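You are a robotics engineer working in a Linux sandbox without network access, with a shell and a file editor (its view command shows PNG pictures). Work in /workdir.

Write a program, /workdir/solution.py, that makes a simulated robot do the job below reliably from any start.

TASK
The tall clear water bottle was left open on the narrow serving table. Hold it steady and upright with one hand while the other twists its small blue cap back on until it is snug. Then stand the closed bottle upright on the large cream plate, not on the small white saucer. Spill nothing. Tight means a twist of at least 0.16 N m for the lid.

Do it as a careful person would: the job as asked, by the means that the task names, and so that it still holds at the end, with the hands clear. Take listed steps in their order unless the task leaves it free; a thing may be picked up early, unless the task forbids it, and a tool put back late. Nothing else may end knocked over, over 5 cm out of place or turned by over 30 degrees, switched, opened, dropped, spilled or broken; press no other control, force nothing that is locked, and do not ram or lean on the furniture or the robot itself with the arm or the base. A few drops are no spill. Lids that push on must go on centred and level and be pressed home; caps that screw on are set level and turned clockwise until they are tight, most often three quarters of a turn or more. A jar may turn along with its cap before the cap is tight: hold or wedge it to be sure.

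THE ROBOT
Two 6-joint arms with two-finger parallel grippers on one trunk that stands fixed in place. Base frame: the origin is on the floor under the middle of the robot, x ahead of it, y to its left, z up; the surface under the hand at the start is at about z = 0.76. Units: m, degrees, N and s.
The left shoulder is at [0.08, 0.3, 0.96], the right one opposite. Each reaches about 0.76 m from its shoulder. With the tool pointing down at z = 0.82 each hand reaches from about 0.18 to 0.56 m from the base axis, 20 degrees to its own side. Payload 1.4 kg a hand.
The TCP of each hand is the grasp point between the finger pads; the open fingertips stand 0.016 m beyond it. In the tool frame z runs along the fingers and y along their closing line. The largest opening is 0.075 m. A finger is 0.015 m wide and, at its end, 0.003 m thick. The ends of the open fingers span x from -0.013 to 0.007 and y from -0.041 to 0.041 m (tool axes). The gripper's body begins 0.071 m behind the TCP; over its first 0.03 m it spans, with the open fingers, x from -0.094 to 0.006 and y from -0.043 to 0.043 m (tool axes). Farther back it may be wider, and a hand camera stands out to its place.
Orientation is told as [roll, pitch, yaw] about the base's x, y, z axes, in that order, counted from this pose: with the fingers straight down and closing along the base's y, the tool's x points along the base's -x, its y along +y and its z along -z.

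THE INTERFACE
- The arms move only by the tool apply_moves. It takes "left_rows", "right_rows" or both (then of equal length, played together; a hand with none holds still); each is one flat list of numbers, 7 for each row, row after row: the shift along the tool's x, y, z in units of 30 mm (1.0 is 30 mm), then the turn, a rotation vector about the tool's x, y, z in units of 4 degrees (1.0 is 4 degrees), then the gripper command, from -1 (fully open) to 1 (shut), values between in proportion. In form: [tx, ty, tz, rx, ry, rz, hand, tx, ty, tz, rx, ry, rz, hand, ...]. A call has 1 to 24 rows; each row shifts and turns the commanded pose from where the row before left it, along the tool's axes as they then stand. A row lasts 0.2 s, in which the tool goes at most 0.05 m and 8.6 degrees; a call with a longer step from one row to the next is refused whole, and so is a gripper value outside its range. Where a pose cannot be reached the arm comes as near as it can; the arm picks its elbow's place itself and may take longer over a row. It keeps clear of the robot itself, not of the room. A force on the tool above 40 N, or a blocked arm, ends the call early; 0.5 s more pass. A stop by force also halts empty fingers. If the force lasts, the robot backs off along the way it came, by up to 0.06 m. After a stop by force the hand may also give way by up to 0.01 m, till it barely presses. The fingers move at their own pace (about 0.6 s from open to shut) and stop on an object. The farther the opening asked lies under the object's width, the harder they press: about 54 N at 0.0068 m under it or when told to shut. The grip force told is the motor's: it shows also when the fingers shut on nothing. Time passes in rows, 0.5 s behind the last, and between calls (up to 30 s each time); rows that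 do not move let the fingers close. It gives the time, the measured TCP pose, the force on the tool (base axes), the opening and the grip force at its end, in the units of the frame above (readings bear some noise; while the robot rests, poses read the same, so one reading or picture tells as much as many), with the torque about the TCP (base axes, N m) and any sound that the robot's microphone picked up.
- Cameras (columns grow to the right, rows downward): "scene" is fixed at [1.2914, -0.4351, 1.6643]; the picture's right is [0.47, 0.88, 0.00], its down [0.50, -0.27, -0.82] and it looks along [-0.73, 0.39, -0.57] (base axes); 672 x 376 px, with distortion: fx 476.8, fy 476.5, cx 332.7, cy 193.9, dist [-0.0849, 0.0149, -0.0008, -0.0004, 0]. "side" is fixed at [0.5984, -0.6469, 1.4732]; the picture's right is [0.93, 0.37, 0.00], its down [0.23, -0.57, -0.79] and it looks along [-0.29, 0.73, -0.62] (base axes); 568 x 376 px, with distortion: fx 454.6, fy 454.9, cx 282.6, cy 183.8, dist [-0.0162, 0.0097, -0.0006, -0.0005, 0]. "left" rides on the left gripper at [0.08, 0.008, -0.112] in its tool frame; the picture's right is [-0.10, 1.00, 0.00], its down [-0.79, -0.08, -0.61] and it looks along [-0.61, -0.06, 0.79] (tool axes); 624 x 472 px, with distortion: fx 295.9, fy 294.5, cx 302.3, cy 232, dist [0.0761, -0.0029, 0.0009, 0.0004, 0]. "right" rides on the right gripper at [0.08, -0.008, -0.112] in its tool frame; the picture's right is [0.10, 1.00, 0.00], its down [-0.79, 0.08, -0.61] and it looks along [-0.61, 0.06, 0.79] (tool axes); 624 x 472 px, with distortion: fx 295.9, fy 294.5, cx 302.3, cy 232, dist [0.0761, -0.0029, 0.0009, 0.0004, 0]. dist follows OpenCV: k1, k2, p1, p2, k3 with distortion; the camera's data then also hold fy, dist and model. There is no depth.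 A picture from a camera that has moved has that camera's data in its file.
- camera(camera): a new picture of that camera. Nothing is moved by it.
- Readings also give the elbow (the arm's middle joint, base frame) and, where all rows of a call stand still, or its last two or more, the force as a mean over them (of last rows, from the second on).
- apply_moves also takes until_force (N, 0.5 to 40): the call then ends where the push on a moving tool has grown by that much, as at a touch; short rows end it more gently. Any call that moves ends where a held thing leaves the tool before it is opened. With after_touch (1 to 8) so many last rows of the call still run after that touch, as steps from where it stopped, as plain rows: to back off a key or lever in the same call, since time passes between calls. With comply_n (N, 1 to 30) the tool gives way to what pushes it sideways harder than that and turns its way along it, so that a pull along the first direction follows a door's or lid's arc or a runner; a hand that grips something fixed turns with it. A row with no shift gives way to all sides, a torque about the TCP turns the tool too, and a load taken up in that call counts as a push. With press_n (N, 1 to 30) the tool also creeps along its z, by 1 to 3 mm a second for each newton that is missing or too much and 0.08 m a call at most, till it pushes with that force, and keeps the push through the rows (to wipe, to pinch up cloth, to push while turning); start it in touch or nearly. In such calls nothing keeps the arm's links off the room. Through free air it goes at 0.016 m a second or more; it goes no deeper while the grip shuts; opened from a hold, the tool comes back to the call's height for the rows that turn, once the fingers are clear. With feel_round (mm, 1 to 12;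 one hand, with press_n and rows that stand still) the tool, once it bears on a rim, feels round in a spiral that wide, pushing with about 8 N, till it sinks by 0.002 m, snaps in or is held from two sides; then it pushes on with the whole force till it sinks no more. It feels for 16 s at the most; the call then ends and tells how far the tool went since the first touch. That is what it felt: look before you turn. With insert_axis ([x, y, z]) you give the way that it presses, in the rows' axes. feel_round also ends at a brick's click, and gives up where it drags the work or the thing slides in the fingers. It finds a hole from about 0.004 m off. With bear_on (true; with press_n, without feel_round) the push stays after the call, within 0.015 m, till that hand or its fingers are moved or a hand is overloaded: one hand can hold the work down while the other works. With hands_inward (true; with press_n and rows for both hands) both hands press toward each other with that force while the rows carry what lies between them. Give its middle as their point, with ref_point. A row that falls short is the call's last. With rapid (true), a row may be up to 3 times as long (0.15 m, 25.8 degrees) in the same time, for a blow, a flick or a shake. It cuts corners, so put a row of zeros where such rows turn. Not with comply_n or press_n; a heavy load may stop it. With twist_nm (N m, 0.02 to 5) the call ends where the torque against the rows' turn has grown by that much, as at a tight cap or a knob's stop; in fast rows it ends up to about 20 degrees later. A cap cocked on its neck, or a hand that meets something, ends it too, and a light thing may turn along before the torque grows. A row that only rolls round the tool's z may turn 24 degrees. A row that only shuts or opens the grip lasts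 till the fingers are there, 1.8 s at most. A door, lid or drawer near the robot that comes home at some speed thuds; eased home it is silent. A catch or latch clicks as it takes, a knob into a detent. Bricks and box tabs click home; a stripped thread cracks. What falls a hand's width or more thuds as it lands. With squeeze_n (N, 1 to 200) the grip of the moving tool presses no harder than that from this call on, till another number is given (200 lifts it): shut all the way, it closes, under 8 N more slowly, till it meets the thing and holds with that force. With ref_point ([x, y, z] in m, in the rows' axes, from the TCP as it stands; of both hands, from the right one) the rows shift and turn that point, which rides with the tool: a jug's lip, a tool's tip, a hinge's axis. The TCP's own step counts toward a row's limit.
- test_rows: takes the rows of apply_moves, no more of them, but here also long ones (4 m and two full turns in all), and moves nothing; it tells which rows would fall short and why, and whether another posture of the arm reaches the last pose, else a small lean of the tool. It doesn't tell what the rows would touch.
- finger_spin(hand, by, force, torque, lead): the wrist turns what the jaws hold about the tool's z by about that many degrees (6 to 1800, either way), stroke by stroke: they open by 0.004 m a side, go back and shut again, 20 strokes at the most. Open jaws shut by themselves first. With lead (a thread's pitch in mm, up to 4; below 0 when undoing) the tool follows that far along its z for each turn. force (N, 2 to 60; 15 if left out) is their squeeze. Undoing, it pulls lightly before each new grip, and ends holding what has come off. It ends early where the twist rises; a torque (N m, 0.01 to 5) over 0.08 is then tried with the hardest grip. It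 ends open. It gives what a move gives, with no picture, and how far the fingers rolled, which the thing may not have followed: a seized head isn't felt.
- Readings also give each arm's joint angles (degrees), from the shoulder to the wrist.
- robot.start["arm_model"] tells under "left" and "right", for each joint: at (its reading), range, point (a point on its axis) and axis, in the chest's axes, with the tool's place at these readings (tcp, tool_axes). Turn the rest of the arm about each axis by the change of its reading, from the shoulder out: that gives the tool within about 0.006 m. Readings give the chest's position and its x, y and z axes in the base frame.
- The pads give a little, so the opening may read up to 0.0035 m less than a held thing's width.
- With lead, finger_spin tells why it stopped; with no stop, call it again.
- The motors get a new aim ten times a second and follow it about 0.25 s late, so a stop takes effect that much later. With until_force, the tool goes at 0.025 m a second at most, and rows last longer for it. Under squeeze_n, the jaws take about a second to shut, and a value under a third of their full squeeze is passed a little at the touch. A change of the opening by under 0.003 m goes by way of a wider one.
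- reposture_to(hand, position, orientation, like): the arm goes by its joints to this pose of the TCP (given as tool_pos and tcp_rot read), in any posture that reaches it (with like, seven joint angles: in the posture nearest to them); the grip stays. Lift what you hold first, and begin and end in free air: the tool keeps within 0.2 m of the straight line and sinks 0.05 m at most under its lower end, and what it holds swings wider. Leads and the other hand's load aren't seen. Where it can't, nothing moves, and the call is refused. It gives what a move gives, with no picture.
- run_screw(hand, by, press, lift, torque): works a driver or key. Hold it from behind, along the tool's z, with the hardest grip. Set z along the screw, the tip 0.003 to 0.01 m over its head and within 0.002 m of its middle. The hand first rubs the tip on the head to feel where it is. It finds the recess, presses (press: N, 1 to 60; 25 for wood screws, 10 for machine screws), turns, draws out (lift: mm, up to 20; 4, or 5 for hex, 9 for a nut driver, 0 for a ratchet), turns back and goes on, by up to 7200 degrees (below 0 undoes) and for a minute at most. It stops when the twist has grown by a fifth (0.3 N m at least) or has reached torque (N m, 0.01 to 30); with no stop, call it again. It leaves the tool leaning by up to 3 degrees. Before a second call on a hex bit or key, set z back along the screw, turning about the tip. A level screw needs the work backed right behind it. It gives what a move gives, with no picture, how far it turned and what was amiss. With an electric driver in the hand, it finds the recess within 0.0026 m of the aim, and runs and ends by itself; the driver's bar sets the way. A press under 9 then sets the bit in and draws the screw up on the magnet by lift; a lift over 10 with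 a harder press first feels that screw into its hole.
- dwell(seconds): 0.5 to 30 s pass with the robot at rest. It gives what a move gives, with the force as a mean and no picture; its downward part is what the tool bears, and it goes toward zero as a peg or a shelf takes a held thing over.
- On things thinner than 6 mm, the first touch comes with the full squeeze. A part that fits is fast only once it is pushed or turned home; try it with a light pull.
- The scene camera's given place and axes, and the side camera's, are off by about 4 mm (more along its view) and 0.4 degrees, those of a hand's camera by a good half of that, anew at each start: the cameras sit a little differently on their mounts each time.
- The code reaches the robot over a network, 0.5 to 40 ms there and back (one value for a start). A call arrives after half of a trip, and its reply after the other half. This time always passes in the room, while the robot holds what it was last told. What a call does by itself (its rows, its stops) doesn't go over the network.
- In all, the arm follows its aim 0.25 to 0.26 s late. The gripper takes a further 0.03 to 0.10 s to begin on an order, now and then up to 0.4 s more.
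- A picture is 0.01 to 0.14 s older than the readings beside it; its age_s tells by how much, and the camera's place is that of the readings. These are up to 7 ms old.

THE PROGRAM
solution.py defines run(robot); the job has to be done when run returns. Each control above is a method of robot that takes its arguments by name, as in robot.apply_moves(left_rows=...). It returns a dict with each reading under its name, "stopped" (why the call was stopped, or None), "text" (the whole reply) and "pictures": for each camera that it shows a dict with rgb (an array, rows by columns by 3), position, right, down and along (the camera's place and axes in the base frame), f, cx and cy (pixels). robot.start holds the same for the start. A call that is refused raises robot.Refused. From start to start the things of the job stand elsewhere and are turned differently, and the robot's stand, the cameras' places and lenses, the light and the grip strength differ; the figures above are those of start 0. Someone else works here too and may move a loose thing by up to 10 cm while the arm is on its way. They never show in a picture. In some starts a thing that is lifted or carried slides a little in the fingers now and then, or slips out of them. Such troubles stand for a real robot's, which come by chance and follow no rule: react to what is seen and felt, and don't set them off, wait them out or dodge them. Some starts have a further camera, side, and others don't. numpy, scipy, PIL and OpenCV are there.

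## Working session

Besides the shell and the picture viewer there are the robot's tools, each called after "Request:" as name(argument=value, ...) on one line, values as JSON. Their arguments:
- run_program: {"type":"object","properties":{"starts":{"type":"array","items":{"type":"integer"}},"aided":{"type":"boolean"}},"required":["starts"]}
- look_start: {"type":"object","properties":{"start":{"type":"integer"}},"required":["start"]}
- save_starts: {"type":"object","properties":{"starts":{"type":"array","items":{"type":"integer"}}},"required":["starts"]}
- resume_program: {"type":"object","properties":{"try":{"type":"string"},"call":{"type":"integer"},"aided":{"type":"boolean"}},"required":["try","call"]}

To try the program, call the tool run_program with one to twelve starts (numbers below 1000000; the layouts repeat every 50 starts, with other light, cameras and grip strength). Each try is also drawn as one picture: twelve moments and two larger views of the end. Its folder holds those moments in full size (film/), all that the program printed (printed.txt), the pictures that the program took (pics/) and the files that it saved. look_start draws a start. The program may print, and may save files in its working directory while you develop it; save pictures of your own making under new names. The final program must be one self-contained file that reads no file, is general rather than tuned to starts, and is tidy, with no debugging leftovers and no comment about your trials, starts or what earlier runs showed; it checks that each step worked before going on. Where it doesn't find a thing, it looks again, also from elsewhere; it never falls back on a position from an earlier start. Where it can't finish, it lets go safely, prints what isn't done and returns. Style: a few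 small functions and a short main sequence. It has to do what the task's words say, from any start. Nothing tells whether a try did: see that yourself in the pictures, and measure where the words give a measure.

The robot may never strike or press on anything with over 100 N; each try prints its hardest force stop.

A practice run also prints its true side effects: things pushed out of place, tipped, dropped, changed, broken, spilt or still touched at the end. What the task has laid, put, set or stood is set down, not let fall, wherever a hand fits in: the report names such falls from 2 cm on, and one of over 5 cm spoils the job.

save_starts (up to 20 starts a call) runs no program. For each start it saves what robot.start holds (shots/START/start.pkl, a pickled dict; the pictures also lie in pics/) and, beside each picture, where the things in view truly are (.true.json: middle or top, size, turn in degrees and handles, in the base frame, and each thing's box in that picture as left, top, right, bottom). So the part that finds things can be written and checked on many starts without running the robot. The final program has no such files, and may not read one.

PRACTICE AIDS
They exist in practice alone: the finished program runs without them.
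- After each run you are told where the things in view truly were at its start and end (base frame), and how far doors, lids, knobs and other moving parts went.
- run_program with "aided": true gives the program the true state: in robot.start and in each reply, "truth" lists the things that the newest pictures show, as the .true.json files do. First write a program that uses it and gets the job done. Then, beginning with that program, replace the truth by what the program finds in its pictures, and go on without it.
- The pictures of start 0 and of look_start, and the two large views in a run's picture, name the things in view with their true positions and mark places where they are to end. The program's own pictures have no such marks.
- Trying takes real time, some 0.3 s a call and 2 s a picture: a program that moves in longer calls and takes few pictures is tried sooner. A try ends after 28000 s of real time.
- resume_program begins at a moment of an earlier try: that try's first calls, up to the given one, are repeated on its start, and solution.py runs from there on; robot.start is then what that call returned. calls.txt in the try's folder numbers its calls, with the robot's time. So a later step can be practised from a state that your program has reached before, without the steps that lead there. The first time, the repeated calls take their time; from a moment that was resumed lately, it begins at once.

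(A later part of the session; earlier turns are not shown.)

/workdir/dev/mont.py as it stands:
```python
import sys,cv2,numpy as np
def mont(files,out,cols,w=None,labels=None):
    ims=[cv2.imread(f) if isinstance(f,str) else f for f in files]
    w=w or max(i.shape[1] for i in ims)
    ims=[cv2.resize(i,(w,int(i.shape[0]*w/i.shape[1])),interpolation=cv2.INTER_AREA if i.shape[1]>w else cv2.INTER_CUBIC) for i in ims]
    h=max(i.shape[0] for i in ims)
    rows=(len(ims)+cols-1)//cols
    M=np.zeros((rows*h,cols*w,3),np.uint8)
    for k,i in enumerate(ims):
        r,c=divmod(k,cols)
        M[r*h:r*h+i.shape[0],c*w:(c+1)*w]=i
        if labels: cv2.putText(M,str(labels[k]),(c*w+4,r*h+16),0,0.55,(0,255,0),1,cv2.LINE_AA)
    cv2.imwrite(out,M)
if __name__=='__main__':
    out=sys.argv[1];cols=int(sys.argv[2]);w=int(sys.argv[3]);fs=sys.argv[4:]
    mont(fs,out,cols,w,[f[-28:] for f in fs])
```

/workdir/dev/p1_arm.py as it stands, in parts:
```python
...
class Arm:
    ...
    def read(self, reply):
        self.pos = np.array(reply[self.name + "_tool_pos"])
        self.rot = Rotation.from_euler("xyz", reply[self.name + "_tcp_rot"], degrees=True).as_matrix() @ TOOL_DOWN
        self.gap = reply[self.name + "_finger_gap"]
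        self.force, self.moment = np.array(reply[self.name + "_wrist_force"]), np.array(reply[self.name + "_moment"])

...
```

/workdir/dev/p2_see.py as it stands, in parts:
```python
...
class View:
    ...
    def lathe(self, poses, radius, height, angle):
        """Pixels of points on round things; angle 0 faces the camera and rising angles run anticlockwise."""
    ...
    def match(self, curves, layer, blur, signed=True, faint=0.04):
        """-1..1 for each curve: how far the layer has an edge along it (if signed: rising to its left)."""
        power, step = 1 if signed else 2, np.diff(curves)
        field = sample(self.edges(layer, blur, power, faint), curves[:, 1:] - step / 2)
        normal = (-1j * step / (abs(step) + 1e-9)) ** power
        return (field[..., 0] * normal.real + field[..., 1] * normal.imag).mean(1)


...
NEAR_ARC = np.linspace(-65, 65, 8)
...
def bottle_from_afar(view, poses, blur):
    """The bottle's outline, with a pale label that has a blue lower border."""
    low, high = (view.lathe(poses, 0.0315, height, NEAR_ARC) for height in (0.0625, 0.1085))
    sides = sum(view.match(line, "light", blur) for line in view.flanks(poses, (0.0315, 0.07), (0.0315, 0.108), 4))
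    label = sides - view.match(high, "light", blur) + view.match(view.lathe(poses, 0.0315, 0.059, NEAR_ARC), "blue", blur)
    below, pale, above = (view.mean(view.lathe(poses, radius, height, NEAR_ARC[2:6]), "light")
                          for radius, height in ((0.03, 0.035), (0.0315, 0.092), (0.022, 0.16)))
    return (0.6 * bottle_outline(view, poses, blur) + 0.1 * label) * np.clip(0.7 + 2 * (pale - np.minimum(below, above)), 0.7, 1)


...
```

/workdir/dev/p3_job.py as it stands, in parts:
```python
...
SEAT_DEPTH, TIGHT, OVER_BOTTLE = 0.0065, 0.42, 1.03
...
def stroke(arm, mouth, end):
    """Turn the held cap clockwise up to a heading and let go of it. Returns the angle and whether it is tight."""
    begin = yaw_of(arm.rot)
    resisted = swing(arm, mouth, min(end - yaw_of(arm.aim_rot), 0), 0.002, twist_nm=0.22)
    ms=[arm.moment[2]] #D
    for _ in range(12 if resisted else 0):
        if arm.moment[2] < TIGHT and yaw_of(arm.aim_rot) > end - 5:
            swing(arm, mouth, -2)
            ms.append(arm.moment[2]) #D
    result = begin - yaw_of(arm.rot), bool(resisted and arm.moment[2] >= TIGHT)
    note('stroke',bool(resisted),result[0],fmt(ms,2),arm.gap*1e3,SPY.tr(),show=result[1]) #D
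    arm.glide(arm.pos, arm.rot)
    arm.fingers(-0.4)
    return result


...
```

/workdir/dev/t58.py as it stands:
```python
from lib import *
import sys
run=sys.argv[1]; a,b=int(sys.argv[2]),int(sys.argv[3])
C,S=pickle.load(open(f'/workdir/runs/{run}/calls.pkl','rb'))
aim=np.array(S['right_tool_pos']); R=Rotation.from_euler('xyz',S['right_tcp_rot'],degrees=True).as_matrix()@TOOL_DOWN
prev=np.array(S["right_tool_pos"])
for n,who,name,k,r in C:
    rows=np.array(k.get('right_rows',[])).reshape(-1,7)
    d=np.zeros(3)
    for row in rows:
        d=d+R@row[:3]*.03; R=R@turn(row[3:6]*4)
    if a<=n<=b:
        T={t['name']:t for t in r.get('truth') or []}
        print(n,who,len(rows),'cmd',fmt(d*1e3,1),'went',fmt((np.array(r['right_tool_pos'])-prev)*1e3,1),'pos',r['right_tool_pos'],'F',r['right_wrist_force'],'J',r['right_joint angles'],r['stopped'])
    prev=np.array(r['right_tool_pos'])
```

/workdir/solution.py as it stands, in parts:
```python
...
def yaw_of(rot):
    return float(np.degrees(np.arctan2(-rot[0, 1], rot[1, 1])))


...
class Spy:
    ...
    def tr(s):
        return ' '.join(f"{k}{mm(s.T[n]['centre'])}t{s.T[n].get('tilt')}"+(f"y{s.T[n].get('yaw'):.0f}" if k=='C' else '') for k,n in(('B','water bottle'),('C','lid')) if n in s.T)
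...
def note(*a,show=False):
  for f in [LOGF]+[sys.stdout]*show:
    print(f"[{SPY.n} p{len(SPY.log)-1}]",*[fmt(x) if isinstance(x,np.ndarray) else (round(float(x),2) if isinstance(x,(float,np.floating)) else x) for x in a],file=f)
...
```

```bash
cd /workdir/dev; sed -n 1,60p ../runs/057_start449/notes.txt | cut -c1-200; python t58.py 057_start449 84 112 | cut -c1-260; grep -n -E "^ *(100|101)\b" ../runs/057_start449/calls.txt | cut -c1-400; grep -l "was blocked" ../runs/0[45]*/notes.txt
```

```text
[20 p6] survey [1,6] [-1,12] [-0,0]
[25 p9] hover right [-0,0,0] B[524,-267,866]t0 C[630,-229,766]t0y-90
[30 p10] first 0.82 [-7,-7,50] [-4.200,-0.200] B[524,-267,866]t0 C[630,-229,766]t0y-90
[34 p11] close 0.83 [-4,-7,50] [-7.700,-1.000] B[524,-267,866]t0 C[630,-229,766]t0y-90
[38 p12] close 0.84 [-7,-7,45] [-6.600,-0.700] B[524,-267,866]t0 C[630,-229,766]t0y-90
[42 p12] before B[524,-267,866]t0 C[630,-229,766]t0y-90
[43 p12] grip 61.8 [508,-266,898] B[524,-269,867]t0 C[630,-229,766]t0y-90
[44 p12] carry 0 4.4 [11,2,26] lag [1,-1,4] 53.2 B[531,-268,867]t1 C[630,-229,766]t0y-90
[45 p12] SLID 54 51.9 B[524,-269,868]t4 C[630,-229,766]t0y-90
[47 p12] TROUBLE the bottle slipped in the hand B[532,-267,866]t0 C[630,-229,766]t0y-90
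[66 p19] survey [1,7] [-1,11] [-0,0]
[71 p22] hover right [-0,0,0] B[532,-267,866]t0 C[630,-229,766]t0y-90
[74 p23] first 0.83 [-3,-8,52] [-7.100,-0.600] B[532,-267,866]t0 C[630,-229,766]t0y-90
[79 p24] close 0.84 [-10,-7,48] [-6.200,-0.800] B[532,-267,866]t0 C[630,-229,766]t0y-90
[82 p25] close 0.83 [-8,-5,45] [-6.200,-0.600] B[532,-267,866]t0 C[630,-229,766]t0y-90
[88 p25] before B[532,-267,866]t0 C[630,-229,766]t0y-90
[89 p25] grip 61.4 [516,-265,898] B[532,-268,867]t0 C[630,-229,766]t0y-90
[90 p25] carry 0 4.4 [1,-0,-8] lag [11,1,39] 61.4 B[530,-269,880]t1 C[630,-229,766]t0y-90
[91 p26] watch 0.74 6.9 0.0 true 3.2
[92 p26] carry 0.25 4.53 [2,-3,-0] lag [10,4,32] 61.4 B[537,-232,888]t0 C[630,-229,766]t0y-90
[93 p27] watch 0.75 6.8 0.0 true 3.2
[94 p27] carry 0.33 4.34 [2,-2,-1] lag [10,5,32] 61.4 B[539,-191,888]t1 C[630,-229,766]t0y-90
[95 p28] watch 0.73 6.9 0.0 true 2.5
[96 p28] carry 0.5 4.18 [1,-1,-2] lag [9,4,32] 61.4 B[535,-148,879]t0 C[630,-229,766]t0y-90
[97 p29] watch 0.7 13.6 0.0 true 10.8
[98 p29] carry 0 4.05 [0,-1,-13] lag [10,4,43] 61.4 B[533,-149,881]t1 C[630,-229,766]t0y-90
[99 p30] watch 0.7 14.2 13.6 true 11.1
[100 p30] TEXT bear ['stopped in row 6 (right hand): the arm was blocked; the comm']
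[100 p30] carry 1.0 4.37 [-9,-5,-28] lag [0,0,0] 61.4 B[517,-111,868]t5 C[630,-229,766]t0y-90
[101 p30] TEXT bear ['stopped in row 5 (right hand): the arm was blocked; the comm']
[102 p30] set down [0,-0,5] 8 61.4 B[529,-106,867]t0 C[630,-229,766]t0y-90
[112 p33] hover left [-2,-18,0] B[530,-106,866]t0 C[630,-229,766]t0y-90
[116 p34] first 0.82 [-4,-35,31] [-4.900,5.000] B[530,-106,866]t0 C[630,-229,766]t0y-90
[121 p35] close 0.85 [-13,-30,27] [-2.600,3.300] B[530,-106,866]t0 C[630,-229,766]t0y-90
[126 p36] close 0.86 [-12,-28,25] [-2.000,3.300] B[530,-106,866]t0 C[630,-229,766]t0y-90
[133 p36] before B[530,-106,866]t0 C[630,-229,766]t0y-90
[134 p36] grip 61.5 [517,-112,878] B[528,-108,867]t0 C[630,-229,766]t0y-90
[137 p37] cap 0.97 [22,-4,25] [-7.300,0.300] 65 B[528,-108,867]t0 C[630,-229,766]t0y-90
[137 p37] cap hover 54
[139 p38] cap 0.96 [-7,-2,-1] [-7.800,-0.000] 55 B[528,-108,867]t0 C[630,-229,766]t0y-90
[143 p39] cap 0.96 [-4,0,-3] [-7.400,-1.600] 54 B[528,-108,867]t0 C[630,-229,766]t0y-90
[146 p40] cap 0.95 [-1,0,0] [-7.700,1.200] 54 B[529,-108,867]t0 C[630,-229,766]t0y-90
[151 p40] cap low [-1,0,-2] B[529,-108,867]t0 C[630,-229,766]t0y-90
[152 p40] cap grip 30.6 B[529,-108,867]t0 C[631,-233,767]t0y-91
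[159 p41] in hand 0.88 [0.3,-1.6,2.4] B[529,-109,867]t0 C[512,-127,997]t0y-76
[159 p41] neck_open 0.87 [22.7,18.8,21.7]
[163 p42] in hand 0.89 [3.8,-0.1,0.7] B[529,-109,867]t0 C[535,-108,1010]t0y-76
[163 p42] neck_open 0.88 [0.8,2.1,-1.6]
[166 p43] in hand 0.9 [1.5,-0.9,0.4] B[529,-109,867]t0 C[533,-108,994]t0y-78
[166 p43] neck_open 0.88 [-3.2,-0.5,1.3]
[172 p44] rest 0.87 off [1.8,4.5] true [4.1,4.8] moved [-0.7,-0.5,-0.2] B[529,-109,867]t0 C[531,-103,980]t1y-78
[176 p45] rest 0.88 off [-0.7,0.4] true [2.6,1.1] moved [-0.7,-0.0,0.2] B[529,-109,867]t0 C[531,-107,980]t1y-78
[180 p46] rest 0.88 off [1.6,-0.3] true [4.1,-0.6] moved [0.8,0.4,-0.6] B[529,-109,867]t0 C[533,-108,980]t1y-78
[185 p47] rest 0.88 off [0.7,0.6] true [3.5,0.7] moved [-0.4,-0.3,0.7] B[529,-109,867]t0 C[532,-107,980]t1y-78
[189 p48] rest 0.88 off [-0.7,-1.1] true [2.8,-1.1] moved [-0.6,-0.6,-0.5] B[529,-109,867]t0 C[532,-109,980]t1y-78
[193 p49] rest 0.88 off [0.2,0.0] true [3.2,-0.2] moved [0.4,0.4,0.4] B[529,-109,867]t0 C[532,-108,980]t1y-78
[197 p50] rest 0.89 off [3.3,0.2] true [5.8,0.9] moved [-0.2,-0.0,-0.1] B[529,-109,867]t0 C[534,-106,980]t1y-78
[201 p51] rest 0.84 off [-12.2,-0.4] true [0.0,0.0] moved [-5.3,-2.6,-1.1] B[529,-109,867]t0 C[529,-109,973]t0y-78
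[205 p52] rest 0.89 off [5.2,0.4] true [7.6,0.1] moved [6.0,3.1,-4.4] B[529,-109,867]t0 C[536,-106,980]t1y-78
[209 p52] SEATED after 9 want [-2.0,0.0] B[529,-109,867]t0 C[529,-109,973]t0y-78
84 take_bottle 1 cmd [1.1,1.1,-1.9] went [0.1,1.2,-4.0] pos [0.4838, -0.2693, 0.8924] F [-3.9, -1.4, 3.0] J [3.7, 16.8, 0.0, 153.3, -69.1, 88.9, -0.1] None
85 take_bottle 1 cmd [1.0,0.1,1.3] went [1.1,0.3,0.7] pos [0.4849, -0.269, 0.8931] F [-1.6, 0.3, 0.4] J [3.8, 16.7, 0.0, 153.0, -68.6, 88.9, -0.1] None
86 take_bottle 5 cmd [27.6,1.3,3.8] went [27.3,1.7,7.0] pos [0.5122, -0.2673, 0.9001] F [-2.9, -0.3, 1.2] J [3.7, 19.1, 0.0, 146.6, -65.3, 88.8, -0.1] None
87 take_bottle 1 cmd [2.1,0.5,-2.2] went [1.6,0.1,-3.7] pos [0.5138, -0.2672, 0.8964] F [-3.6, -0.7, 2.1] J [3.7, 20.0, 0.0, 146.2, -65.4, 88.9, -0.1] None
88 take_bottle 1 cmd [0.8,0.4,0.7] went [1.6,0.1,1.0] pos [0.5154, -0.2671, 0.8974] F [-2.7, -0.6, 1.9] J [3.7, 20.1, 0.0, 145.9, -65.4, 88.8, -0.1] None
89 take_bottle 1 cmd [0.0,-0.0,0.0] went [0.8,2.2,0.1] pos [0.5162, -0.2649, 0.8975] F [-2.3, -0.4, 0.3] J [4.0, 20.0, 0.0, 145.5, -64.7, 88.8, 0.0] None
90 bear 7 cmd [9.0,-0.1,57.4] went [-0.9,-2.2,16.7] pos [0.5153, -0.2671, 0.9142] F [2.9, 0.4, -7.6] J [3.8, 15.0, 0.0, 144.4, -57.4, 89.2, -0.1] None
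92 bear 6 cmd [5.4,42.3,1.4] went [6.5,39.1,8.0] pos [0.5218, -0.228, 0.9222] F [3.3, 1.4, -3.7] J [8.6, 15.7, 0.0, 142.1, -57.1, 89.4, 0.1] None
94 bear 6 cmd [0.7,43.3,-0.9] went [1.4,42.8,-0.7] pos [0.5232, -0.1852, 0.9215] F [-1.1, -0.6, -4.0] J [13.8, 17.3, 0.0, 139.6, -56.0, 89.8, 0.2] None
96 bear 6 cmd [-3.3,44.0,-0.7] went [-3.1,44.6,-0.7] pos [0.5201, -0.1406, 0.9208] F [0.9, 0.3, -3.0] J [19.1, 18.8, 0.0, 137.2, -54.8, 90.0, 0.2] None
98 bear 5 cmd [-0.6,-0.2,13.0] went [-1.2,-0.1,2.3] pos [0.5189, -0.1407, 0.9231] F [4.5, 1.0, -5.3] J [19.1, 17.5, 0.0, 136.5, -51.5, 90.0, 0.3] None
100 bear 6 cmd [-6.2,44.8,2.8] went [-15.4,39.7,-15.0] pos [0.5035, -0.101, 0.9081] F [0.7, 1.1, -0.7] J [24.1, 18.5, 0.0, 134.4, -46.1, 90.1, 0.6] stopped in row 6 (right hand): the arm was blocked; the commanded pose is now the measured one
101 bear 5 cmd [8.4,4.5,2.1] went [9.3,4.2,-1.9] pos [0.5128, -0.0968, 0.9062] F [0.5, 0.4, -1.5] J [24.1, 23.1, 0.0, 135.2, -56.7, 89.9, 0.3] stopped in row 5 (right hand): the arm was blocked; the commanded pose is now the measured one
102 bear 5 cmd [0.4,0.8,-5.0] went [-0.2,0.2,-0.4] pos [0.5126, -0.0966, 0.9058] F [-0.7, 0.4, 3.6] J [24.2, 23.7, 0.0, 135.7, -58.6, 89.9, 0.3] None
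103 let_go 1 cmd [-0.0,-0.0,0.0] went [0.3,0.9,1.2] pos [0.5129, -0.0957, 0.907] F [0.1, 0.4, 3.2] J [24.2, 23.7, 0.0, 135.7, -59.0, 89.9, 0.3] None
104 let_go 10 cmd [-67.5,-30.9,-12.0] went [-68.2,-30.8,-4.3] pos [0.4447, -0.1265, 0.9027] F [2.0, 1.4, -1.8] J [24.4, 12.9, 0.0, 153.4, -64.9, 90.3, 0.2] None
105 park 3 cmd [-6.3,-2.5,29.2] went [-3.0,-1.8,28.2] pos [0.4417, -0.1283, 0.9309] F [0.3, 0.3, -4.7] J [24.3, 4.4, 0.0, 152.5, -55.6, 90.2, 0.2] None
106 park 6 cmd [-23.9,-9.4,110.9] went [1.0,0.1,119.9] pos [0.4427, -0.1282, 1.0508] F [-5.6, -2.1, -4.6] J [24.2, -5.0, 0.0, 108.0, 22.4, 90.0, -0.1] None
107 park 12 cmd [-148.3,-259.4,-23.1] went [-146.5,-256.6,27.9] pos [0.2962, -0.3848, 1.0787] F [1.1, 0.5, -1.2] J [-19.7, -9.0, 0.0, 89.7, 79.5, 90.0, -0.4] None
108 take_bottle 0 cmd [0.0,0.0,0.0] went [0.0,-0.1,0.1] pos [0.2962, -0.3849, 1.0788] F [0.6, 0.4, -0.7] J [-19.7, -9.0, 0.0, 89.7, 79.5, 90.0, -0.4] None
109 take_bottle 0 cmd [0.0,0.0,0.0] went [0.0,-0.1,0.2] pos [0.2962, -0.385, 1.079] F [0.6, 0.4, -0.6] J [-19.7, -9.0, 0.0, 89.6, 79.5, 90.0, -0.3] None
100:100 136.6 s apply_moves
101:101 138.7 s apply_moves
../runs/041_start153/notes.txt
../runs/047_start299/notes.txt
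../runs/050_start299/notes.txt
../runs/057_start449/notes.txt
```

```bash
cd /workdir/dev; cat > final.sh <<'E'
#!/bin/sh
cd /workdir/dev; cat p0_head.py p1_arm.py p2_see.py p3_job.py | grep -v '#D$' > ../solution.py
python - <<'P'
import ast,builtins,re
src=open('/workdir/solution.py').read(); t=ast.parse(src)
names=[n for n in ast.walk(t) if isinstance(n,ast.Name)]
stored={n.id for n in names if isinstance(n.ctx,ast.Store)}|{n.name for n in ast.walk(t) if isinstance(n,(ast.FunctionDef,ast.ClassDef,ast.ExceptHandler))}|{a.arg for a in ast.walk(t) if isinstance(a,ast.arg)}|{(a.asname or a.name) for a in ast.walk(t) if isinstance(a,ast.alias)}
print('undefined',{n.id for n in names if isinstance(n.ctx,ast.Load)}-stored-set(dir(builtins)))
print('used once',[s for s in stored if s and len(re.findall(r'\b'+s+r'\b',src))==1])
for f in ast.walk(t):
    if isinstance(f,ast.FunctionDef):
        N=[n for n in ast.walk(f) if isinstance(n,ast.Name)]
        u=({n.id for n in N if isinstance(n.ctx,ast.Store)}|{a.arg for a in f.args.args})-{n.id for n in N if isinstance(n.ctx,ast.Load)}-{'_','self'}
        if u: print('unused in',f.name,u)
print(len(src.splitlines()),'lines; longest',max(map(len,src.splitlines())))
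P
E
chmod +x final.sh; ./final.sh; mkdir -p bak6; cp p0_head.py p1_arm.py p2_see.py p3_job.py bak6/; grep -n "#" ../solution.py; sed -n '/^class Job/,$p' ../solution.py
```

```text
undefined set()
used once []
unused in bottle_from_afar {'low'}
937 lines; longest 133
19:# ---------------------------------------------------------------- geometry
58:# ---------------------------------------------------------------- moving
127:                self.limits[0, 2] = min(self.limits[0, 2] + 4, 50)  # with the elbow near straight, friction reads as force
189:# ---------------------------------------------------------------- seeing
190:# A pose is (x, y, z, lean_x, lean_y): the foot of a round thing and the slant of its axis.
191:# Pixels and picture directions are complex numbers, column + 1j * row.
385:# ---------------------------------------------------------------- finding
435:# ---------------------------------------------------------------- the bottle
569:# ---------------------------------------------------------------- the cap
667:        if stalls >= (1 if arm.pos[2] < rim + 0.002 else 2):  # above the known rim, a single stall may be friction
750:# ---------------------------------------------------------------- the job
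class Job:
    """The steps of the job, and what is known of its state."""

    def __init__(self, robot):
        self.robot, self.left, self.right = robot, Arm(robot, "left"), Arm(robot, "right")
        self.cap = self.plate = self.spots = self.mouth = self.stood = None
        self.turned, self.cap_tried, self.tight, self.done = 0.0, False, False, False

    def next_step(self):
        if self.stood is not None:
            return self.check_plate
        if not holds_bottle(self.left):
            return self.hold_bottle
        if self.tight:
            return self.stand_on_plate
        if self.mouth is not None:
            return self.tighten_cap
        return self.put_cap_on if holds_cap(self.right) else self.fetch_cap

    def work_spot(self, bottle, allowed=lambda spot: True):
        """The place for the bottle at which the right hand turns best and still has room to pick up the cap."""
        left, right = self.left, self.right

        def room(spot):
            return (spot - right.base) @ heading(right.bearing(self.cap) + 90)

        def cost(spot):
            return (max(apart(spot, right.base), 0.36) + 0.1 * abs(apart(spot, left.base) - 0.5)
                    + 3 * max(0.14 - room(spot), 0) + 0.04 * (spot is not bottle))

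        handy = [spot for spot in self.spots if 0.37 < apart(spot, left.base) < 0.64]
        return best_spot(handy + [bottle], cost, lambda spot: room(spot) > 0.1 and allowed(spot)
                         and (spot is bottle or side_yaw(left, spot, STAND_OFF) is not None))

    def look_round(self):
        """Find the things that the job still needs. Returns the bottle's place."""
        arms = [self.right, self.left]
        for arm in arms:
            park(arm)
        if self.mouth is not None or holds_cap(self.right):
            bottle, self.plate = survey(arms, [bottle_from_afar, plate_lying])
        else:
            bottle, self.cap, self.plate = survey(arms, [bottle_from_afar, cap_lying, plate_lying])
            self.spots = table_spots(bottle, self.cap, self.plate)
        return bottle

    def hold_bottle(self):
        """Get the bottle into the left hand; the right hand first passes it along if it stands out of reach."""
        left, right = self.left, self.right
        if left.grip > 0:
            bottle = at_height(left.goal, TABLE)
            if self.tight and apart(bottle, self.plate) < 0.04:
                return self.release()
            let_go(left)
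        else:
            bottle = self.look_round()
        if side_yaw(left, bottle, STAND_OFF) is None and not holds_cap(right):
            spot = self.work_spot(bottle, lambda spot: spot is not bottle and side_yaw(right, spot, 0.075) is not None)
            take_bottle(right, bottle)
            try:
                carry(right, spot + at_height(right.goal - bottle, 0))
            finally:
                let_go(right)
            park(right)
            bottle = spot
        take_bottle(left, bottle)

    def fetch_cap(self):
        """Bring the bottle to where it is out of the right hand's way and pick up the cap."""
        left, right, bottle = self.left, self.right, at_height(self.left.goal, TABLE)
        if self.cap_tried:
            self.cap = survey([right], [cap_lying])[0]
        spot = self.work_spot(bottle)
        if apart(spot, bottle) > 0.015:
            carry(left, spot)
            return set_down(left)
        slack, self.cap_tried = 0.08 if self.cap_tried else 0.04, True
        take_cap(right, self.cap, steepest(right, [at_height(bottle + 0.015 * heading(right.bearing(bottle)), OVER_BOTTLE)]), slack)

    def put_cap_on(self):
        """Lift the cap straight up, bring it across to the bottle and seat it."""
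        right, mouth = self.right, at_height(self.left.pos, TABLE + BOTTLE_HEIGHT)
        above = at_height(right.aim, OVER_BOTTLE)
        right.move(above, facing(right.bearing(above), min(right.pitch, steepest(right, [above], 26))))
        rot = facing(right.bearing(mouth), right.pitch)
        right.reach(at_height(mouth - rot @ PINCH, OVER_BOTTLE), rot)
        self.mouth, self.turned = seat_cap(right, mouth), 0.0

    def tighten_cap(self):
        """Turn the seated cap stroke by stroke until the wrist feels that it is tight."""
        right, left_yaw = self.right, yaw_of(self.left.rot)
        ends = {pitch: stroke_ends(right, self.mouth, pitch, left_yaw) for pitch in range(90, 41, -6)}
        pitch = max(ends, key=lambda pitch: min(ends[pitch][0] - ends[pitch][1], 110) * (90 + pitch))
        if holds_cap(right):
            self.turned += stroke(right, self.mouth, stroke_ends(right, self.mouth, right.pitch, left_yaw)[1])[0]
        else:
            rot = facing(right.bearing(self.mouth), pitch)
            right.reach(pinch(self.mouth, rot, 0.04), rot)
            self.mouth = find_mouth(right.look(), neck_capped, self.mouth, 0.02, 0.015)
        while self.turned < 720:
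            self.mouth = regrip(right, self.mouth, ends[pitch][0], pitch)
            angle, resisted = stroke(right, self.mouth, ends[pitch][1])
            self.turned += max(angle, 10)
            if resisted and self.turned > 170:
                self.tight = True
                return park(right)
        raise Trouble("the cap does not get tight")

    def stand_on_plate(self):
        """Carry the bottle until it is seen to hang over the middle of the plate, and set it down."""
        left = self.left
        for _ in range(4):
            plate = locate(fixed_views(self.robot), plate_lying, self.plate, hidden=0.4)
            self.plate = self.plate if plate is None else plate
            spot = spot_on_plate(left, self.plate)
            if apart(left.goal, spot) < 0.015:
                break
            carry(left, spot, onto_plate=True)
        set_down(left, PLATE_FLOOR)
        self.release()

    def release(self):
        """Let go of the bottle on the plate and see that it stays standing."""
        left = self.left
        height = PLATE_FLOOR + left.first_height
        foot = at_height(left.pos, height - GRIP_HEIGHT)
        let_go(left)
        left.move(at_height(left.goal, height + 0.01))
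        pose, score = fit(left.look(), bottle_close, np.r_[foot, 0, 0], 0.025, 0.025, 0.025, 7, count=4000)
        if score < 0.5:
            raise Trouble("the bottle is not seen standing on the plate")
        self.stood = at_height(pose, TABLE)

    def check_plate(self):
        """With the hands clear, see that the plate is still under the bottle."""
        park(self.left)
        plate = locate(fixed_views(self.robot), plate_lying, self.plate, hidden=0.4)
        self.plate = survey([self.left], [plate_lying])[0] if plate is None else plate
        bottle, self.stood = self.stood, None
        if apart(bottle, self.plate) > 0.06:
            raise Trouble("the plate is not under the bottle")
        self.done = True

    def back_off(self):
        """After a step has failed, put down a bottle that still hangs and bring the right hand clear."""
        left, right = self.left, self.right
        if left.load:
            let_go(left)
            park(left)
        if self.mouth is not None and not self.tight:
            right.fingers(-0.4)
        if holds_cap(right):
            right.move(right.aim + 0.03 * UP, right.aim_rot, speed=0.06)
        else:
            park(right)

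    def leave(self):
        """Let go of whatever is still held and bring both hands clear."""
        if self.left.grip > 0:
            let_go(self.left)
        park(self.left)
        if holds_cap(self.right):
            put_cap_back(self.right)
        park(self.right)


def attempt(step):
    """Run a step and tell whether it worked."""
    try:
        step()
    except Exception as trouble:
        print("Trouble:", trouble)
        return False
    return True


def run(robot):
    job, troubles = Job(robot), 0
    for _ in range(60):
        if not attempt(job.next_step()):
            troubles += 1
            attempt(job.back_off)
        if job.done or troubles == 16:
            break
    attempt(job.leave)
    print("Done." if job.done else "Not done: the bottle is not on the plate" + ("." if job.tight else " and its cap is not tight."))
```

```bash
cd /workdir/dev; python - <<'E'
s=open('p2_see.py').read()
s=s.replace('''    low, high = (view.lathe(poses, 0.0315, height, NEAR_ARC) for height in (0.0625, 0.1085))
''','''    low, high = (view.lathe(poses, 0.0315, height, NEAR_ARC) for height in (0.059, 0.1085))
''').replace('''view.match(view.lathe(poses, 0.0315, 0.059, NEAR_ARC), "blue", blur)
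    below''','''view.match(low, "blue", blur)
    below''')
open('p2_see.py','w').write(s)
s=open('p3_job.py').read()
s=s.replace('''Returns the angle and whether it is tight."""''','''Returns the angle and the twist that stopped it."""''')
s=s.replace('''    result = begin - yaw_of(arm.rot), bool(resisted and arm.moment[2] >= TIGHT)
''','''    result = begin - yaw_of(arm.rot), arm.moment[2] if resisted else 0.0
''').replace("SPY.tr(),show=result[1]) #D","SPY.tr(),show=bool(result[1]>=TIGHT)) #D")
s=s.replace('''            angle, resisted = stroke(right, self.mouth, ends[pitch][1])
            self.turned += max(angle, 10)
            if resisted and self.turned > 170:
                note('turned',self.turned,show=True) #D
''','''            angle, twist = stroke(right, self.mouth, ends[pitch][1])
            self.turned += max(angle, 10)
            if twist >= TIGHT and self.turned > 170:
                print(f"The cap is tight after {self.turned:.0f} degrees, with {twist:.2f} N m at the wrist.")
''')
s=s.replace('''    print("Done." if job.done else "Not done: the bottle is not on the plate" + ("." if job.tight else " and its cap is not tight."))''','''    if job.done:
        print("Done: the closed bottle stands on the plate.")
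    else:
        print("Not done: standing the bottle on the plate" + ("." if job.tight else ", and tightening its cap."))''')
open('p3_job.py','w').write(s)
E
diff bak6/p2_see.py p2_see.py; diff bak6/p3_job.py p3_job.py; ./final.sh; cp ../solution.py final_v1.py
```

```text
84c84
<     low, high = (view.lathe(poses, 0.0315, height, NEAR_ARC) for height in (0.0625, 0.1085))
---
>     low, high = (view.lathe(poses, 0.0315, height, NEAR_ARC) for height in (0.059, 0.1085))
86c86
<     label = sides - view.match(high, "light", blur) + view.match(view.lathe(poses, 0.0315, 0.059, NEAR_ARC), "blue", blur)
---
>     label = sides - view.match(high, "light", blur) + view.match(low, "blue", blur)
358c358
<     """Turn the held cap clockwise up to a heading and let go of it. Returns the angle and whether it is tight."""
---
>     """Turn the held cap clockwise up to a heading and let go of it. Returns the angle and the twist that stopped it."""
366,367c366,367
<     result = begin - yaw_of(arm.rot), bool(resisted and arm.moment[2] >= TIGHT)
<     note('stroke',bool(resisted),result[0],fmt(ms,2),arm.gap*1e3,SPY.tr(),show=result[1]) #D
---
>     result = begin - yaw_of(arm.rot), arm.moment[2] if resisted else 0.0
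>     note('stroke',bool(resisted),result[0],fmt(ms,2),arm.gap*1e3,SPY.tr(),show=bool(result[1]>=TIGHT)) #D
494c494
<             angle, resisted = stroke(right, self.mouth, ends[pitch][1])
---
>             angle, twist = stroke(right, self.mouth, ends[pitch][1])
496,497c496,497
<             if resisted and self.turned > 170:
<                 note('turned',self.turned,show=True) #D
---
>             if twist >= TIGHT and self.turned > 170:
>                 print(f"The cap is tight after {self.turned:.0f} degrees, with {twist:.2f} N m at the wrist.")
585c585,588
<     print("Done." if job.done else "Not done: the bottle is not on the plate" + ("." if job.tight else " and its cap is not tight."))
---
>     if job.done:
>         print("Done: the closed bottle stands on the plate.")
>     else:
>         print("Not done: standing the bottle on the plate" + ("." if job.tight else ", and tightening its cap."))
undefined set()
used once []
941 lines; longest 132
```

Request:
run_program(starts=[1000,1101,1202,1305,1408,1511,1614,1719,1822,1927,2033,2141])

```text
start 1000: the program ran to its end; ended at 230 s after 183 calls; force stops 0; side effects: none; picture: runs/058_start1000/film.png
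truly, at the start (base frame, m): water bottle middle [0.449, -0.039, 0.866], turned -11.0 degrees; side plate middle [0.448, 0.275, 0.77], turned -150.0 degrees; lid middle [0.48, -0.221, 0.766], turned -90.0 degrees; cloth napkin middle [0.823, -0.251, 0.768]
truly, at the end (base frame, m): water bottle middle [0.45, 0.276, 0.873], turned 56.0 degrees; side plate middle [0.448, 0.275, 0.77], turned -150.0 degrees; lid middle [0.45, 0.276, 0.976], turned 91.0 degrees
The cap is tight after 270 degrees, with 0.51 N m at the wrist.
Done: the closed bottle stands on the plate.

start 1101: the program ran to its end; ended at 273 s after 214 calls; force stops 0; side effects: none; picture: runs/058_start1101/film.png
truly, at the start (base frame, m): water bottle middle [0.442, -0.275, 0.866], turned 6.0 degrees; side plate middle [0.414, 0.141, 0.77], turned 5.0 degrees; lid middle [0.438, -0.34, 0.766], turned -90.0 degrees
truly, at the end (base frame, m): water bottle middle [0.404, 0.143, 0.873], turned 77.0 degrees; side plate middle [0.414, 0.141, 0.77], turned 5.0 degrees; lid middle [0.404, 0.143, 0.976], turned 96.0 degrees
Trouble: the right hand did not get to its place
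The cap is tight after 272 degrees, with 0.54 N m at the wrist.
Done: the closed bottle stands on the plate.

start 1202: the program ran to its end; ended at 334 s after 266 calls; force stops 0; side effects: none; picture: runs/058_start1202/film.png
truly, at the start (base frame, m): water bottle middle [0.504, -0.282, 0.866], turned 118.0 degrees; side plate middle [0.582, 0.335, 0.77], turned 47.0 degrees; lid middle [0.63, -0.293, 0.766], turned -90.0 degrees
truly, at the end (base frame, m): water bottle middle [0.59, 0.328, 0.873], turned 138.0 degrees; side plate middle [0.582, 0.335, 0.77], turned 47.0 degrees; lid middle [0.59, 0.328, 0.976], turned 53.0 degrees
The cap is tight after 274 degrees, with 0.43 N m at the wrist.
Trouble: the bottle slipped in the hand
Done: the closed bottle stands on the plate.

start 1305: the program ran to its end; ended at 234 s after 181 calls; force stops 0; side effects: none; picture: runs/058_start1305/film.png
truly, at the start (base frame, m): water bottle middle [0.349, -0.174, 0.866], turned -25.0 degrees; side plate middle [0.471, 0.247, 0.77], turned -7.0 degrees; lid middle [0.409, -0.29, 0.766], turned -90.0 degrees
truly, at the end (base frame, m): water bottle middle [0.474, 0.243, 0.873], turned 51.0 degrees; side plate middle [0.471, 0.247, 0.77], turned -7.0 degrees; lid middle [0.474, 0.243, 0.976], turned 95.0 degrees
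The cap is tight after 269 degrees, with 0.52 N m at the wrist.
Done: the closed bottle stands on the plate.

start 1408: the program ran to its end; ended at 242 s after 189 calls; force stops 0; side effects: none; picture: runs/058_start1408/film.png
truly, at the start (base frame, m): water bottle middle [0.487, -0.011, 0.866], turned 119.0 degrees; side plate middle [0.412, 0.409, 0.77], turned -75.0 degrees; lid middle [0.48, -0.195, 0.766], turned -90.0 degrees; cloth napkin middle [0.823, -0.251, 0.768]
truly, at the end (base frame, m): water bottle middle [0.414, 0.408, 0.873], turned -156.0 degrees; side plate middle [0.412, 0.409, 0.77], turned -75.0 degrees; lid middle [0.414, 0.408, 0.976], turned 107.0 degrees
The cap is tight after 272 degrees, with 0.53 N m at the wrist.
Done: the closed bottle stands on the plate.

start 1511: the program ran to its end; ended at 317 s after 246 calls; force stops 0; side effects: none; picture: runs/058_start1511/film.png
truly, at the start (base frame, m): water bottle middle [0.51, -0.323, 0.866], turned -159.0 degrees; side plate middle [0.524, 0.272, 0.77], turned 148.0 degrees; lid middle [0.601, -0.39, 0.766], turned -90.0 degrees
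truly, at the end (base frame, m): water bottle middle [0.518, 0.27, 0.873], turned -138.0 degrees; side plate middle [0.524, 0.272, 0.77], turned 148.0 degrees; lid middle [0.518, 0.27, 0.976], turned 68.0 degrees
The cap is tight after 277 degrees, with 0.51 N m at the wrist.
Done: the closed bottle stands on the plate.

start 1614: the program ran to its end; ended at 250 s after 192 calls; force stops 0; side effects: none; picture: runs/058_start1614/film.png
truly, at the start (base frame, m): water bottle middle [0.401, -0.205, 0.866], turned -147.0 degrees; side plate middle [0.495, 0.259, 0.77], turned 47.0 degrees; lid middle [0.48, -0.345, 0.766], turned -90.0 degrees; cloth napkin middle [0.823, -0.201, 0.768]
truly, at the end (base frame, m): water bottle middle [0.499, 0.257, 0.873], turned -85.0 degrees; side plate middle [0.495, 0.259, 0.77], turned 47.0 degrees; lid middle [0.499, 0.257, 0.976], turned 86.0 degrees
The cap is tight after 269 degrees, with 0.50 N m at the wrist.
Trouble: the bottle slipped in the hand
Done: the closed bottle stands on the plate.

start 1719: the program ran to its end; ended at 266 s after 208 calls; force stops 0; side effects: none; picture: runs/058_start1719/film.png
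truly, at the start (base frame, m): water bottle middle [0.377, -0.164, 0.866], turned -88.0 degrees; side plate middle [0.471, 0.284, 0.77], turned 33.0 degrees; lid middle [0.48, -0.3, 0.766], turned -90.0 degrees; cloth napkin middle [0.823, -0.301, 0.768]
truly, at the end (base frame, m): water bottle middle [0.47, 0.28, 0.873], turned -28.0 degrees; side plate middle [0.471, 0.284, 0.77], turned 33.0 degrees; lid middle [0.47, 0.28, 0.976], turned 82.0 degrees
The cap is tight after 272 degrees, with 0.56 N m at the wrist.
Trouble: the bottle slipped in the hand
Done: the closed bottle stands on the plate.

start 1822: the program ran to its end; ended at 290 s after 256 calls; force stops 0; side effects: none; picture: runs/058_start1822/film.png
truly, at the start (base frame, m): water bottle middle [0.51, 0.033, 0.866], turned -123.0 degrees; side plate middle [0.495, 0.46, 0.77], turned -11.0 degrees; lid middle [0.48, -0.155, 0.766], turned -90.0 degrees
truly, at the end (base frame, m): water bottle middle [0.492, 0.451, 0.873], turned -74.0 degrees; side plate middle [0.495, 0.46, 0.77], turned -11.0 degrees; lid middle [0.492, 0.451, 0.976], turned 65.0 degrees
The cap is tight after 268 degrees, with 0.53 N m at the wrist.
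Done: the closed bottle stands on the plate.

start 1927: the program ran to its end; ended at 234 s after 182 calls; force stops 0; side effects: none; picture: runs/058_start1927/film.png
truly, at the start (base frame, m): water bottle middle [0.468, -0.13, 0.866], turned -60.0 degrees; side plate middle [0.545, 0.249, 0.77], turned -1.0 degrees; lid middle [0.55, -0.34, 0.766], turned -90.0 degrees; cloth napkin middle [0.823, -0.251, 0.768]
truly, at the end (base frame, m): water bottle middle [0.543, 0.248, 0.873], turned -22.0 degrees; side plate middle [0.545, 0.249, 0.77], turned -1.0 degrees; lid middle [0.543, 0.248, 0.976], turned 67.0 degrees
The cap is tight after 273 degrees, with 0.47 N m at the wrist.
Done: the closed bottle stands on the plate.

start 2033: the program ran to its end; ended at 254 s after 210 calls; force stops 0; side effects: none; picture: runs/058_start2033/film.png
truly, at the start (base frame, m): water bottle middle [0.528, -0.107, 0.866], turned -36.0 degrees; side plate middle [0.46, 0.39, 0.77], turned -77.0 degrees; lid middle [0.48, -0.204, 0.766], turned -90.0 degrees; cloth napkin middle [0.823, -0.251, 0.768]
truly, at the end (base frame, m): water bottle middle [0.458, 0.379, 0.873], turned 50.0 degrees; side plate middle [0.46, 0.39, 0.77], turned -77.0 degrees; lid middle [0.458, 0.379, 0.976], turned 105.0 degrees
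The cap is tight after 271 degrees, with 0.53 N m at the wrist.
Done: the closed bottle stands on the plate.

start 2141: the program ran to its end; ended at 258 s after 205 calls; force stops 0; side effects: none; picture: runs/058_start2141/film.png
truly, at the start (base frame, m): water bottle middle [0.421, -0.32, 0.866], turned 132.0 degrees; side plate middle [0.465, 0.063, 0.77], turned -4.0 degrees; lid middle [0.48, -0.435, 0.766], turned -90.0 degrees
truly, at the end (base frame, m): water bottle middle [0.466, 0.065, 0.873], turned 164.0 degrees; side plate middle [0.465, 0.063, 0.77], turned -4.0 degrees; lid middle [0.466, 0.065, 0.976], turned 56.0 degrees
The cap is tight after 268 degrees, with 0.42 N m at the wrist.
Done: the closed bottle stands on the plate.
```

```bash
cd /workdir; cmp solution.py dev/final_v1.py && echo "solution.py is the build that ran"; ls runs | tail -13; ls runs/058_start1101 runs/058_start1101/film; ls runs/058_start1101/pics | grep png | tr '\n' ' '; echo; cat runs/058_start1101/printed.txt; sed -n 1,130p runs/058_start1101/calls.txt | tr '\n' ';' | sed 's/apply_moves/m/g'
```

```text
solution.py is the build that ran
057_start96
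058_start1000
058_start1101
058_start1202
058_start1305
058_start1408
058_start1511
058_start1614
058_start1719
058_start1822
058_start1927
058_start2033
058_start2141
runs/058_start1101:
calls.txt
film
film.png
pics
printed.txt
solution.py

runs/058_start1101/film:
00_0s.png
01_16s.png
02_43s.png
03_59s.png
04_77s.png
05_101s.png
06_123s.png
07_161s.png
08_190s.png
09_226s.png
10_254s.png
11_273s.png
000_left.png 000_right.png 000_scene.png 000_side.png 008_scene.png 009_side.png 011_right.png 014_right.png 016_right.png 019_left.png 021_left.png 029_left.png 030_scene.png 031_side.png 035_left.png 039_left.png 042_left.png 051_left.png 053_left.png 056_left.png 058_left.png 063_right.png 066_right.png 070_right.png 073_right.png 086_right.png 092_right.png 096_right.png 105_right.png 111_right.png 119_right.png 124_right.png 129_right.png 135_right.png 147_right.png 163_right.png 167_right.png 172_right.png 177_right.png 183_right.png 204_scene.png 205_side.png 207_left.png 209_left.png 211_left.png 213_left.png 216_left.png 218_left.png 220_left.png 222_left.png 224_left.png 226_left.png 229_left.png 230_scene.png 231_side.png 237_left.png 242_scene.png 243_side.png 
Trouble: the right hand did not get to its place
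The cap is tight after 272 degrees, with 0.54 N m at the wrist.
Done: the closed bottle stands on the plate.
1 1.2 s m;2 3.4 s m;3 5.0 s m;4 6.2 s m;5 8.3 s m;6 9.5 s m;7 9.5 s camera;8 9.6 s camera;9 13.4 s m;10 13.4 s camera;11 15.7 s m;12 15.8 s camera;13 18.1 s m;14 18.2 s camera;15 21.0 s m;16 21.0 s camera;17 23.8 s m;18 23.8 s camera;19 33.8 s m;20 34.5 s m;21 35.4 s m;22 41.1 s m;23 43.3 s m;24 43.4 s camera;25 43.5 s camera;26 43.5 s camera;27 48.5 s m;28 49.2 s m;29 49.3 s camera;30 53.0 s m;31 53.7 s m;32 53.8 s camera;33 56.0 s m;34 56.7 s m;35 56.8 s camera;36 59.4 s m;37 60.1 s m;38 61.8 s m;39 62.6 s m;40 63.8 s m;41 66.0 s m;42 66.0 s camera;43 68.7 s m;44 68.8 s camera;45 71.3 s m;46 71.3 s camera;47 73.9 s m;48 74.0 s camera;49 76.7 s m;50 77.5 s m;51 80.9 s m;52 81.0 s camera;53 83.2 s m;54 83.2 s camera;55 84.8 s m;56 85.5 s m;57 86.3 s m;58 86.3 s camera;59 87.4 s m;60 88.2 s m;61 88.2 s camera;62 89.7 s m;63 90.5 s m;64 91.2 s m;65 92.5 s m;66 95.4 s m;67 97.5 s m;68 100.6 s m;69 102.8 s m;70 103.6 s m;71 103.6 s camera;72 105.2 s m;73 105.9 s m;74 106.7 s m;75 107.5 s m;76 107.5 s camera;77 108.8 s m;78 109.6 s m;79 110.4 s m;80 110.4 s camera;81 113.8 s m;82 114.8 s m;83 115.8 s m;84 116.8 s m;85 117.7 s m;86 118.7 s m;87 119.7 s m;88 119.8 s camera;89 123.3 s m;90 124.3 s m;91 125.3 s m;92 126.3 s m;93 126.3 s camera;94 131.8 s m;95 132.6 s m;96 133.8 s m;97 134.8 s m;98 139.1 s m;99 139.2 s camera;100 140.4 s m;101 141.2 s m;102 141.9 s m;103 142.7 s m;104 142.8 s camera;105 143.8 s m;106 144.6 s m;107 145.4 s m;108 146.1 s m;109 146.2 s camera;110 147.2 s m;111 147.9 s m;112 148.7 s m;113 149.5 s m;114 149.5 s camera;115 150.6 s m;116 151.3 s m;117 152.1 s m;118 152.9 s m;119 154.6 s m;120 160.5 s m;121 161.3 s m;122 162.2 s m;123 163.0 s m;124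 167.7 s m;125 167.8 s camera;126 168.8 s m;127 169.6 s m;128 170.4 s m;129 171.2 s m;130 172.0 s m;
```

View /workdir/runs/058_start1101/film.png

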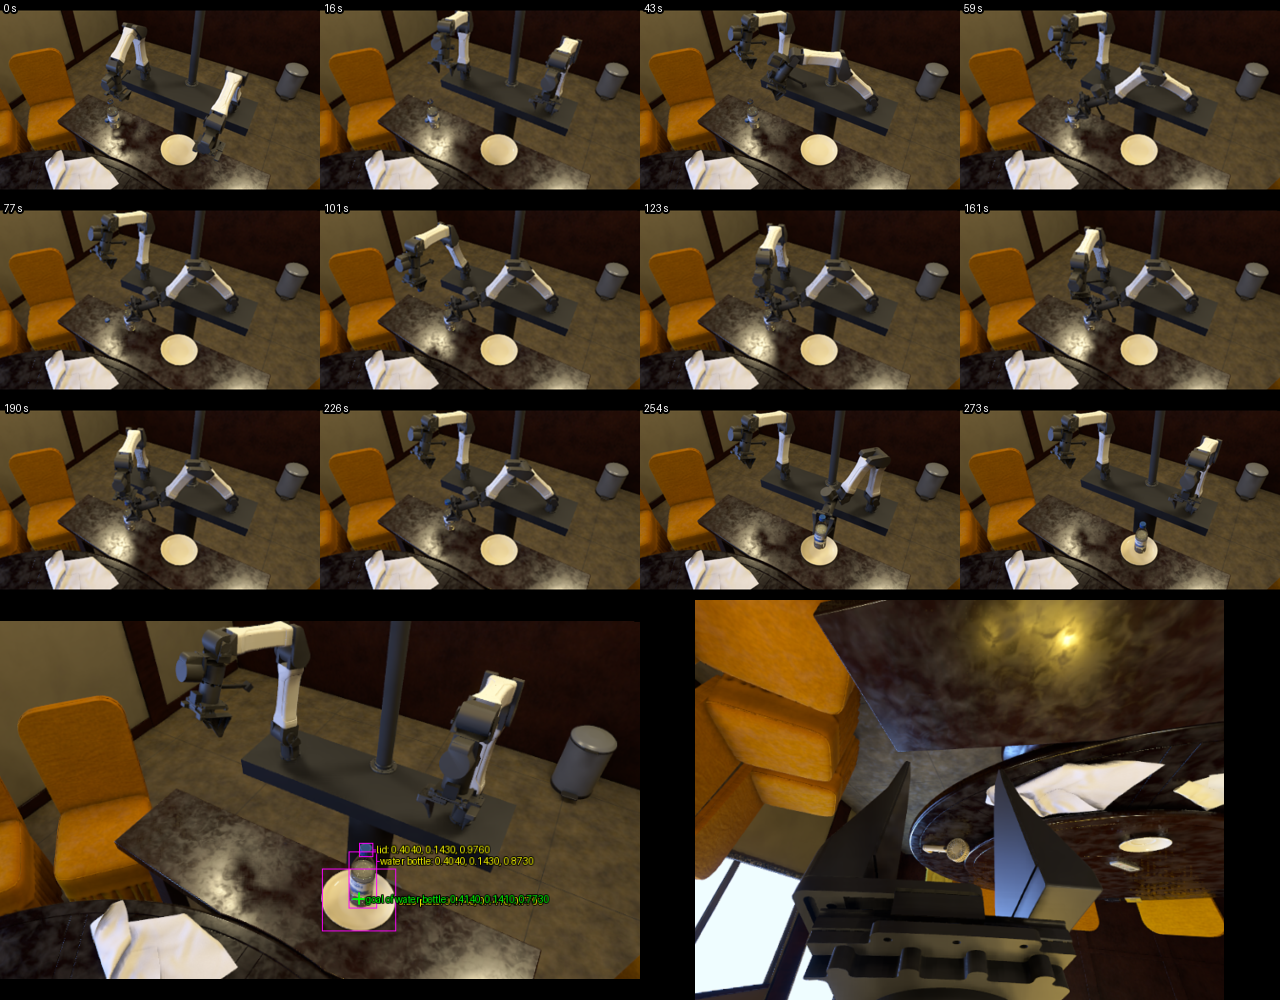

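```bash
cd /workdir/dev; python - <<'E'
import cv2,json,numpy as np
from mont import mont
d='/workdir/runs/058_start1101/pics/'
ns=['105','111','119','124','129','135','147','163']
ims=[(255*(cv2.imread(d+n+'_right.png')/255)**.7).astype(np.uint8) for n in ns]
mont(ims,'/workdir/dev/o.png',4,460,ns)
for n in ns:
    j=json.load(open(d+n+'_right.json')); print(n,{k:np.round(j[k],3).tolist() for k in('position','along','right') if k in j})
E
```

```text
105 {'position': [0.305, -0.224, 1.078], 'along': [0.724, 0.292, -0.625], 'right': [-0.389, 0.921, -0.02]}
111 {'position': [0.309, -0.225, 1.074], 'along': [0.713, 0.298, -0.635], 'right': [-0.395, 0.919, -0.013]}
119 {'position': [0.393, -0.273, 1.084], 'along': [0.146, 0.671, -0.727], 'right': [-0.979, 0.202, -0.01]}
124 {'position': [0.388, -0.274, 1.083], 'along': [0.161, 0.68, -0.715], 'right': [-0.981, 0.19, -0.04]}
129 {'position': [0.388, -0.274, 1.083], 'along': [0.161, 0.68, -0.716], 'right': [-0.981, 0.19, -0.04]}
135 {'position': [0.388, -0.274, 1.083], 'along': [0.161, 0.68, -0.716], 'right': [-0.981, 0.19, -0.04]}
147 {'position': [0.39, -0.264, 1.08], 'along': [0.196, 0.705, -0.681], 'right': [-0.973, 0.229, -0.043]}
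163 {'position': [0.316, -0.22, 1.125], 'along': [0.638, 0.283, -0.716], 'right': [-0.417, 0.909, -0.012]}
```

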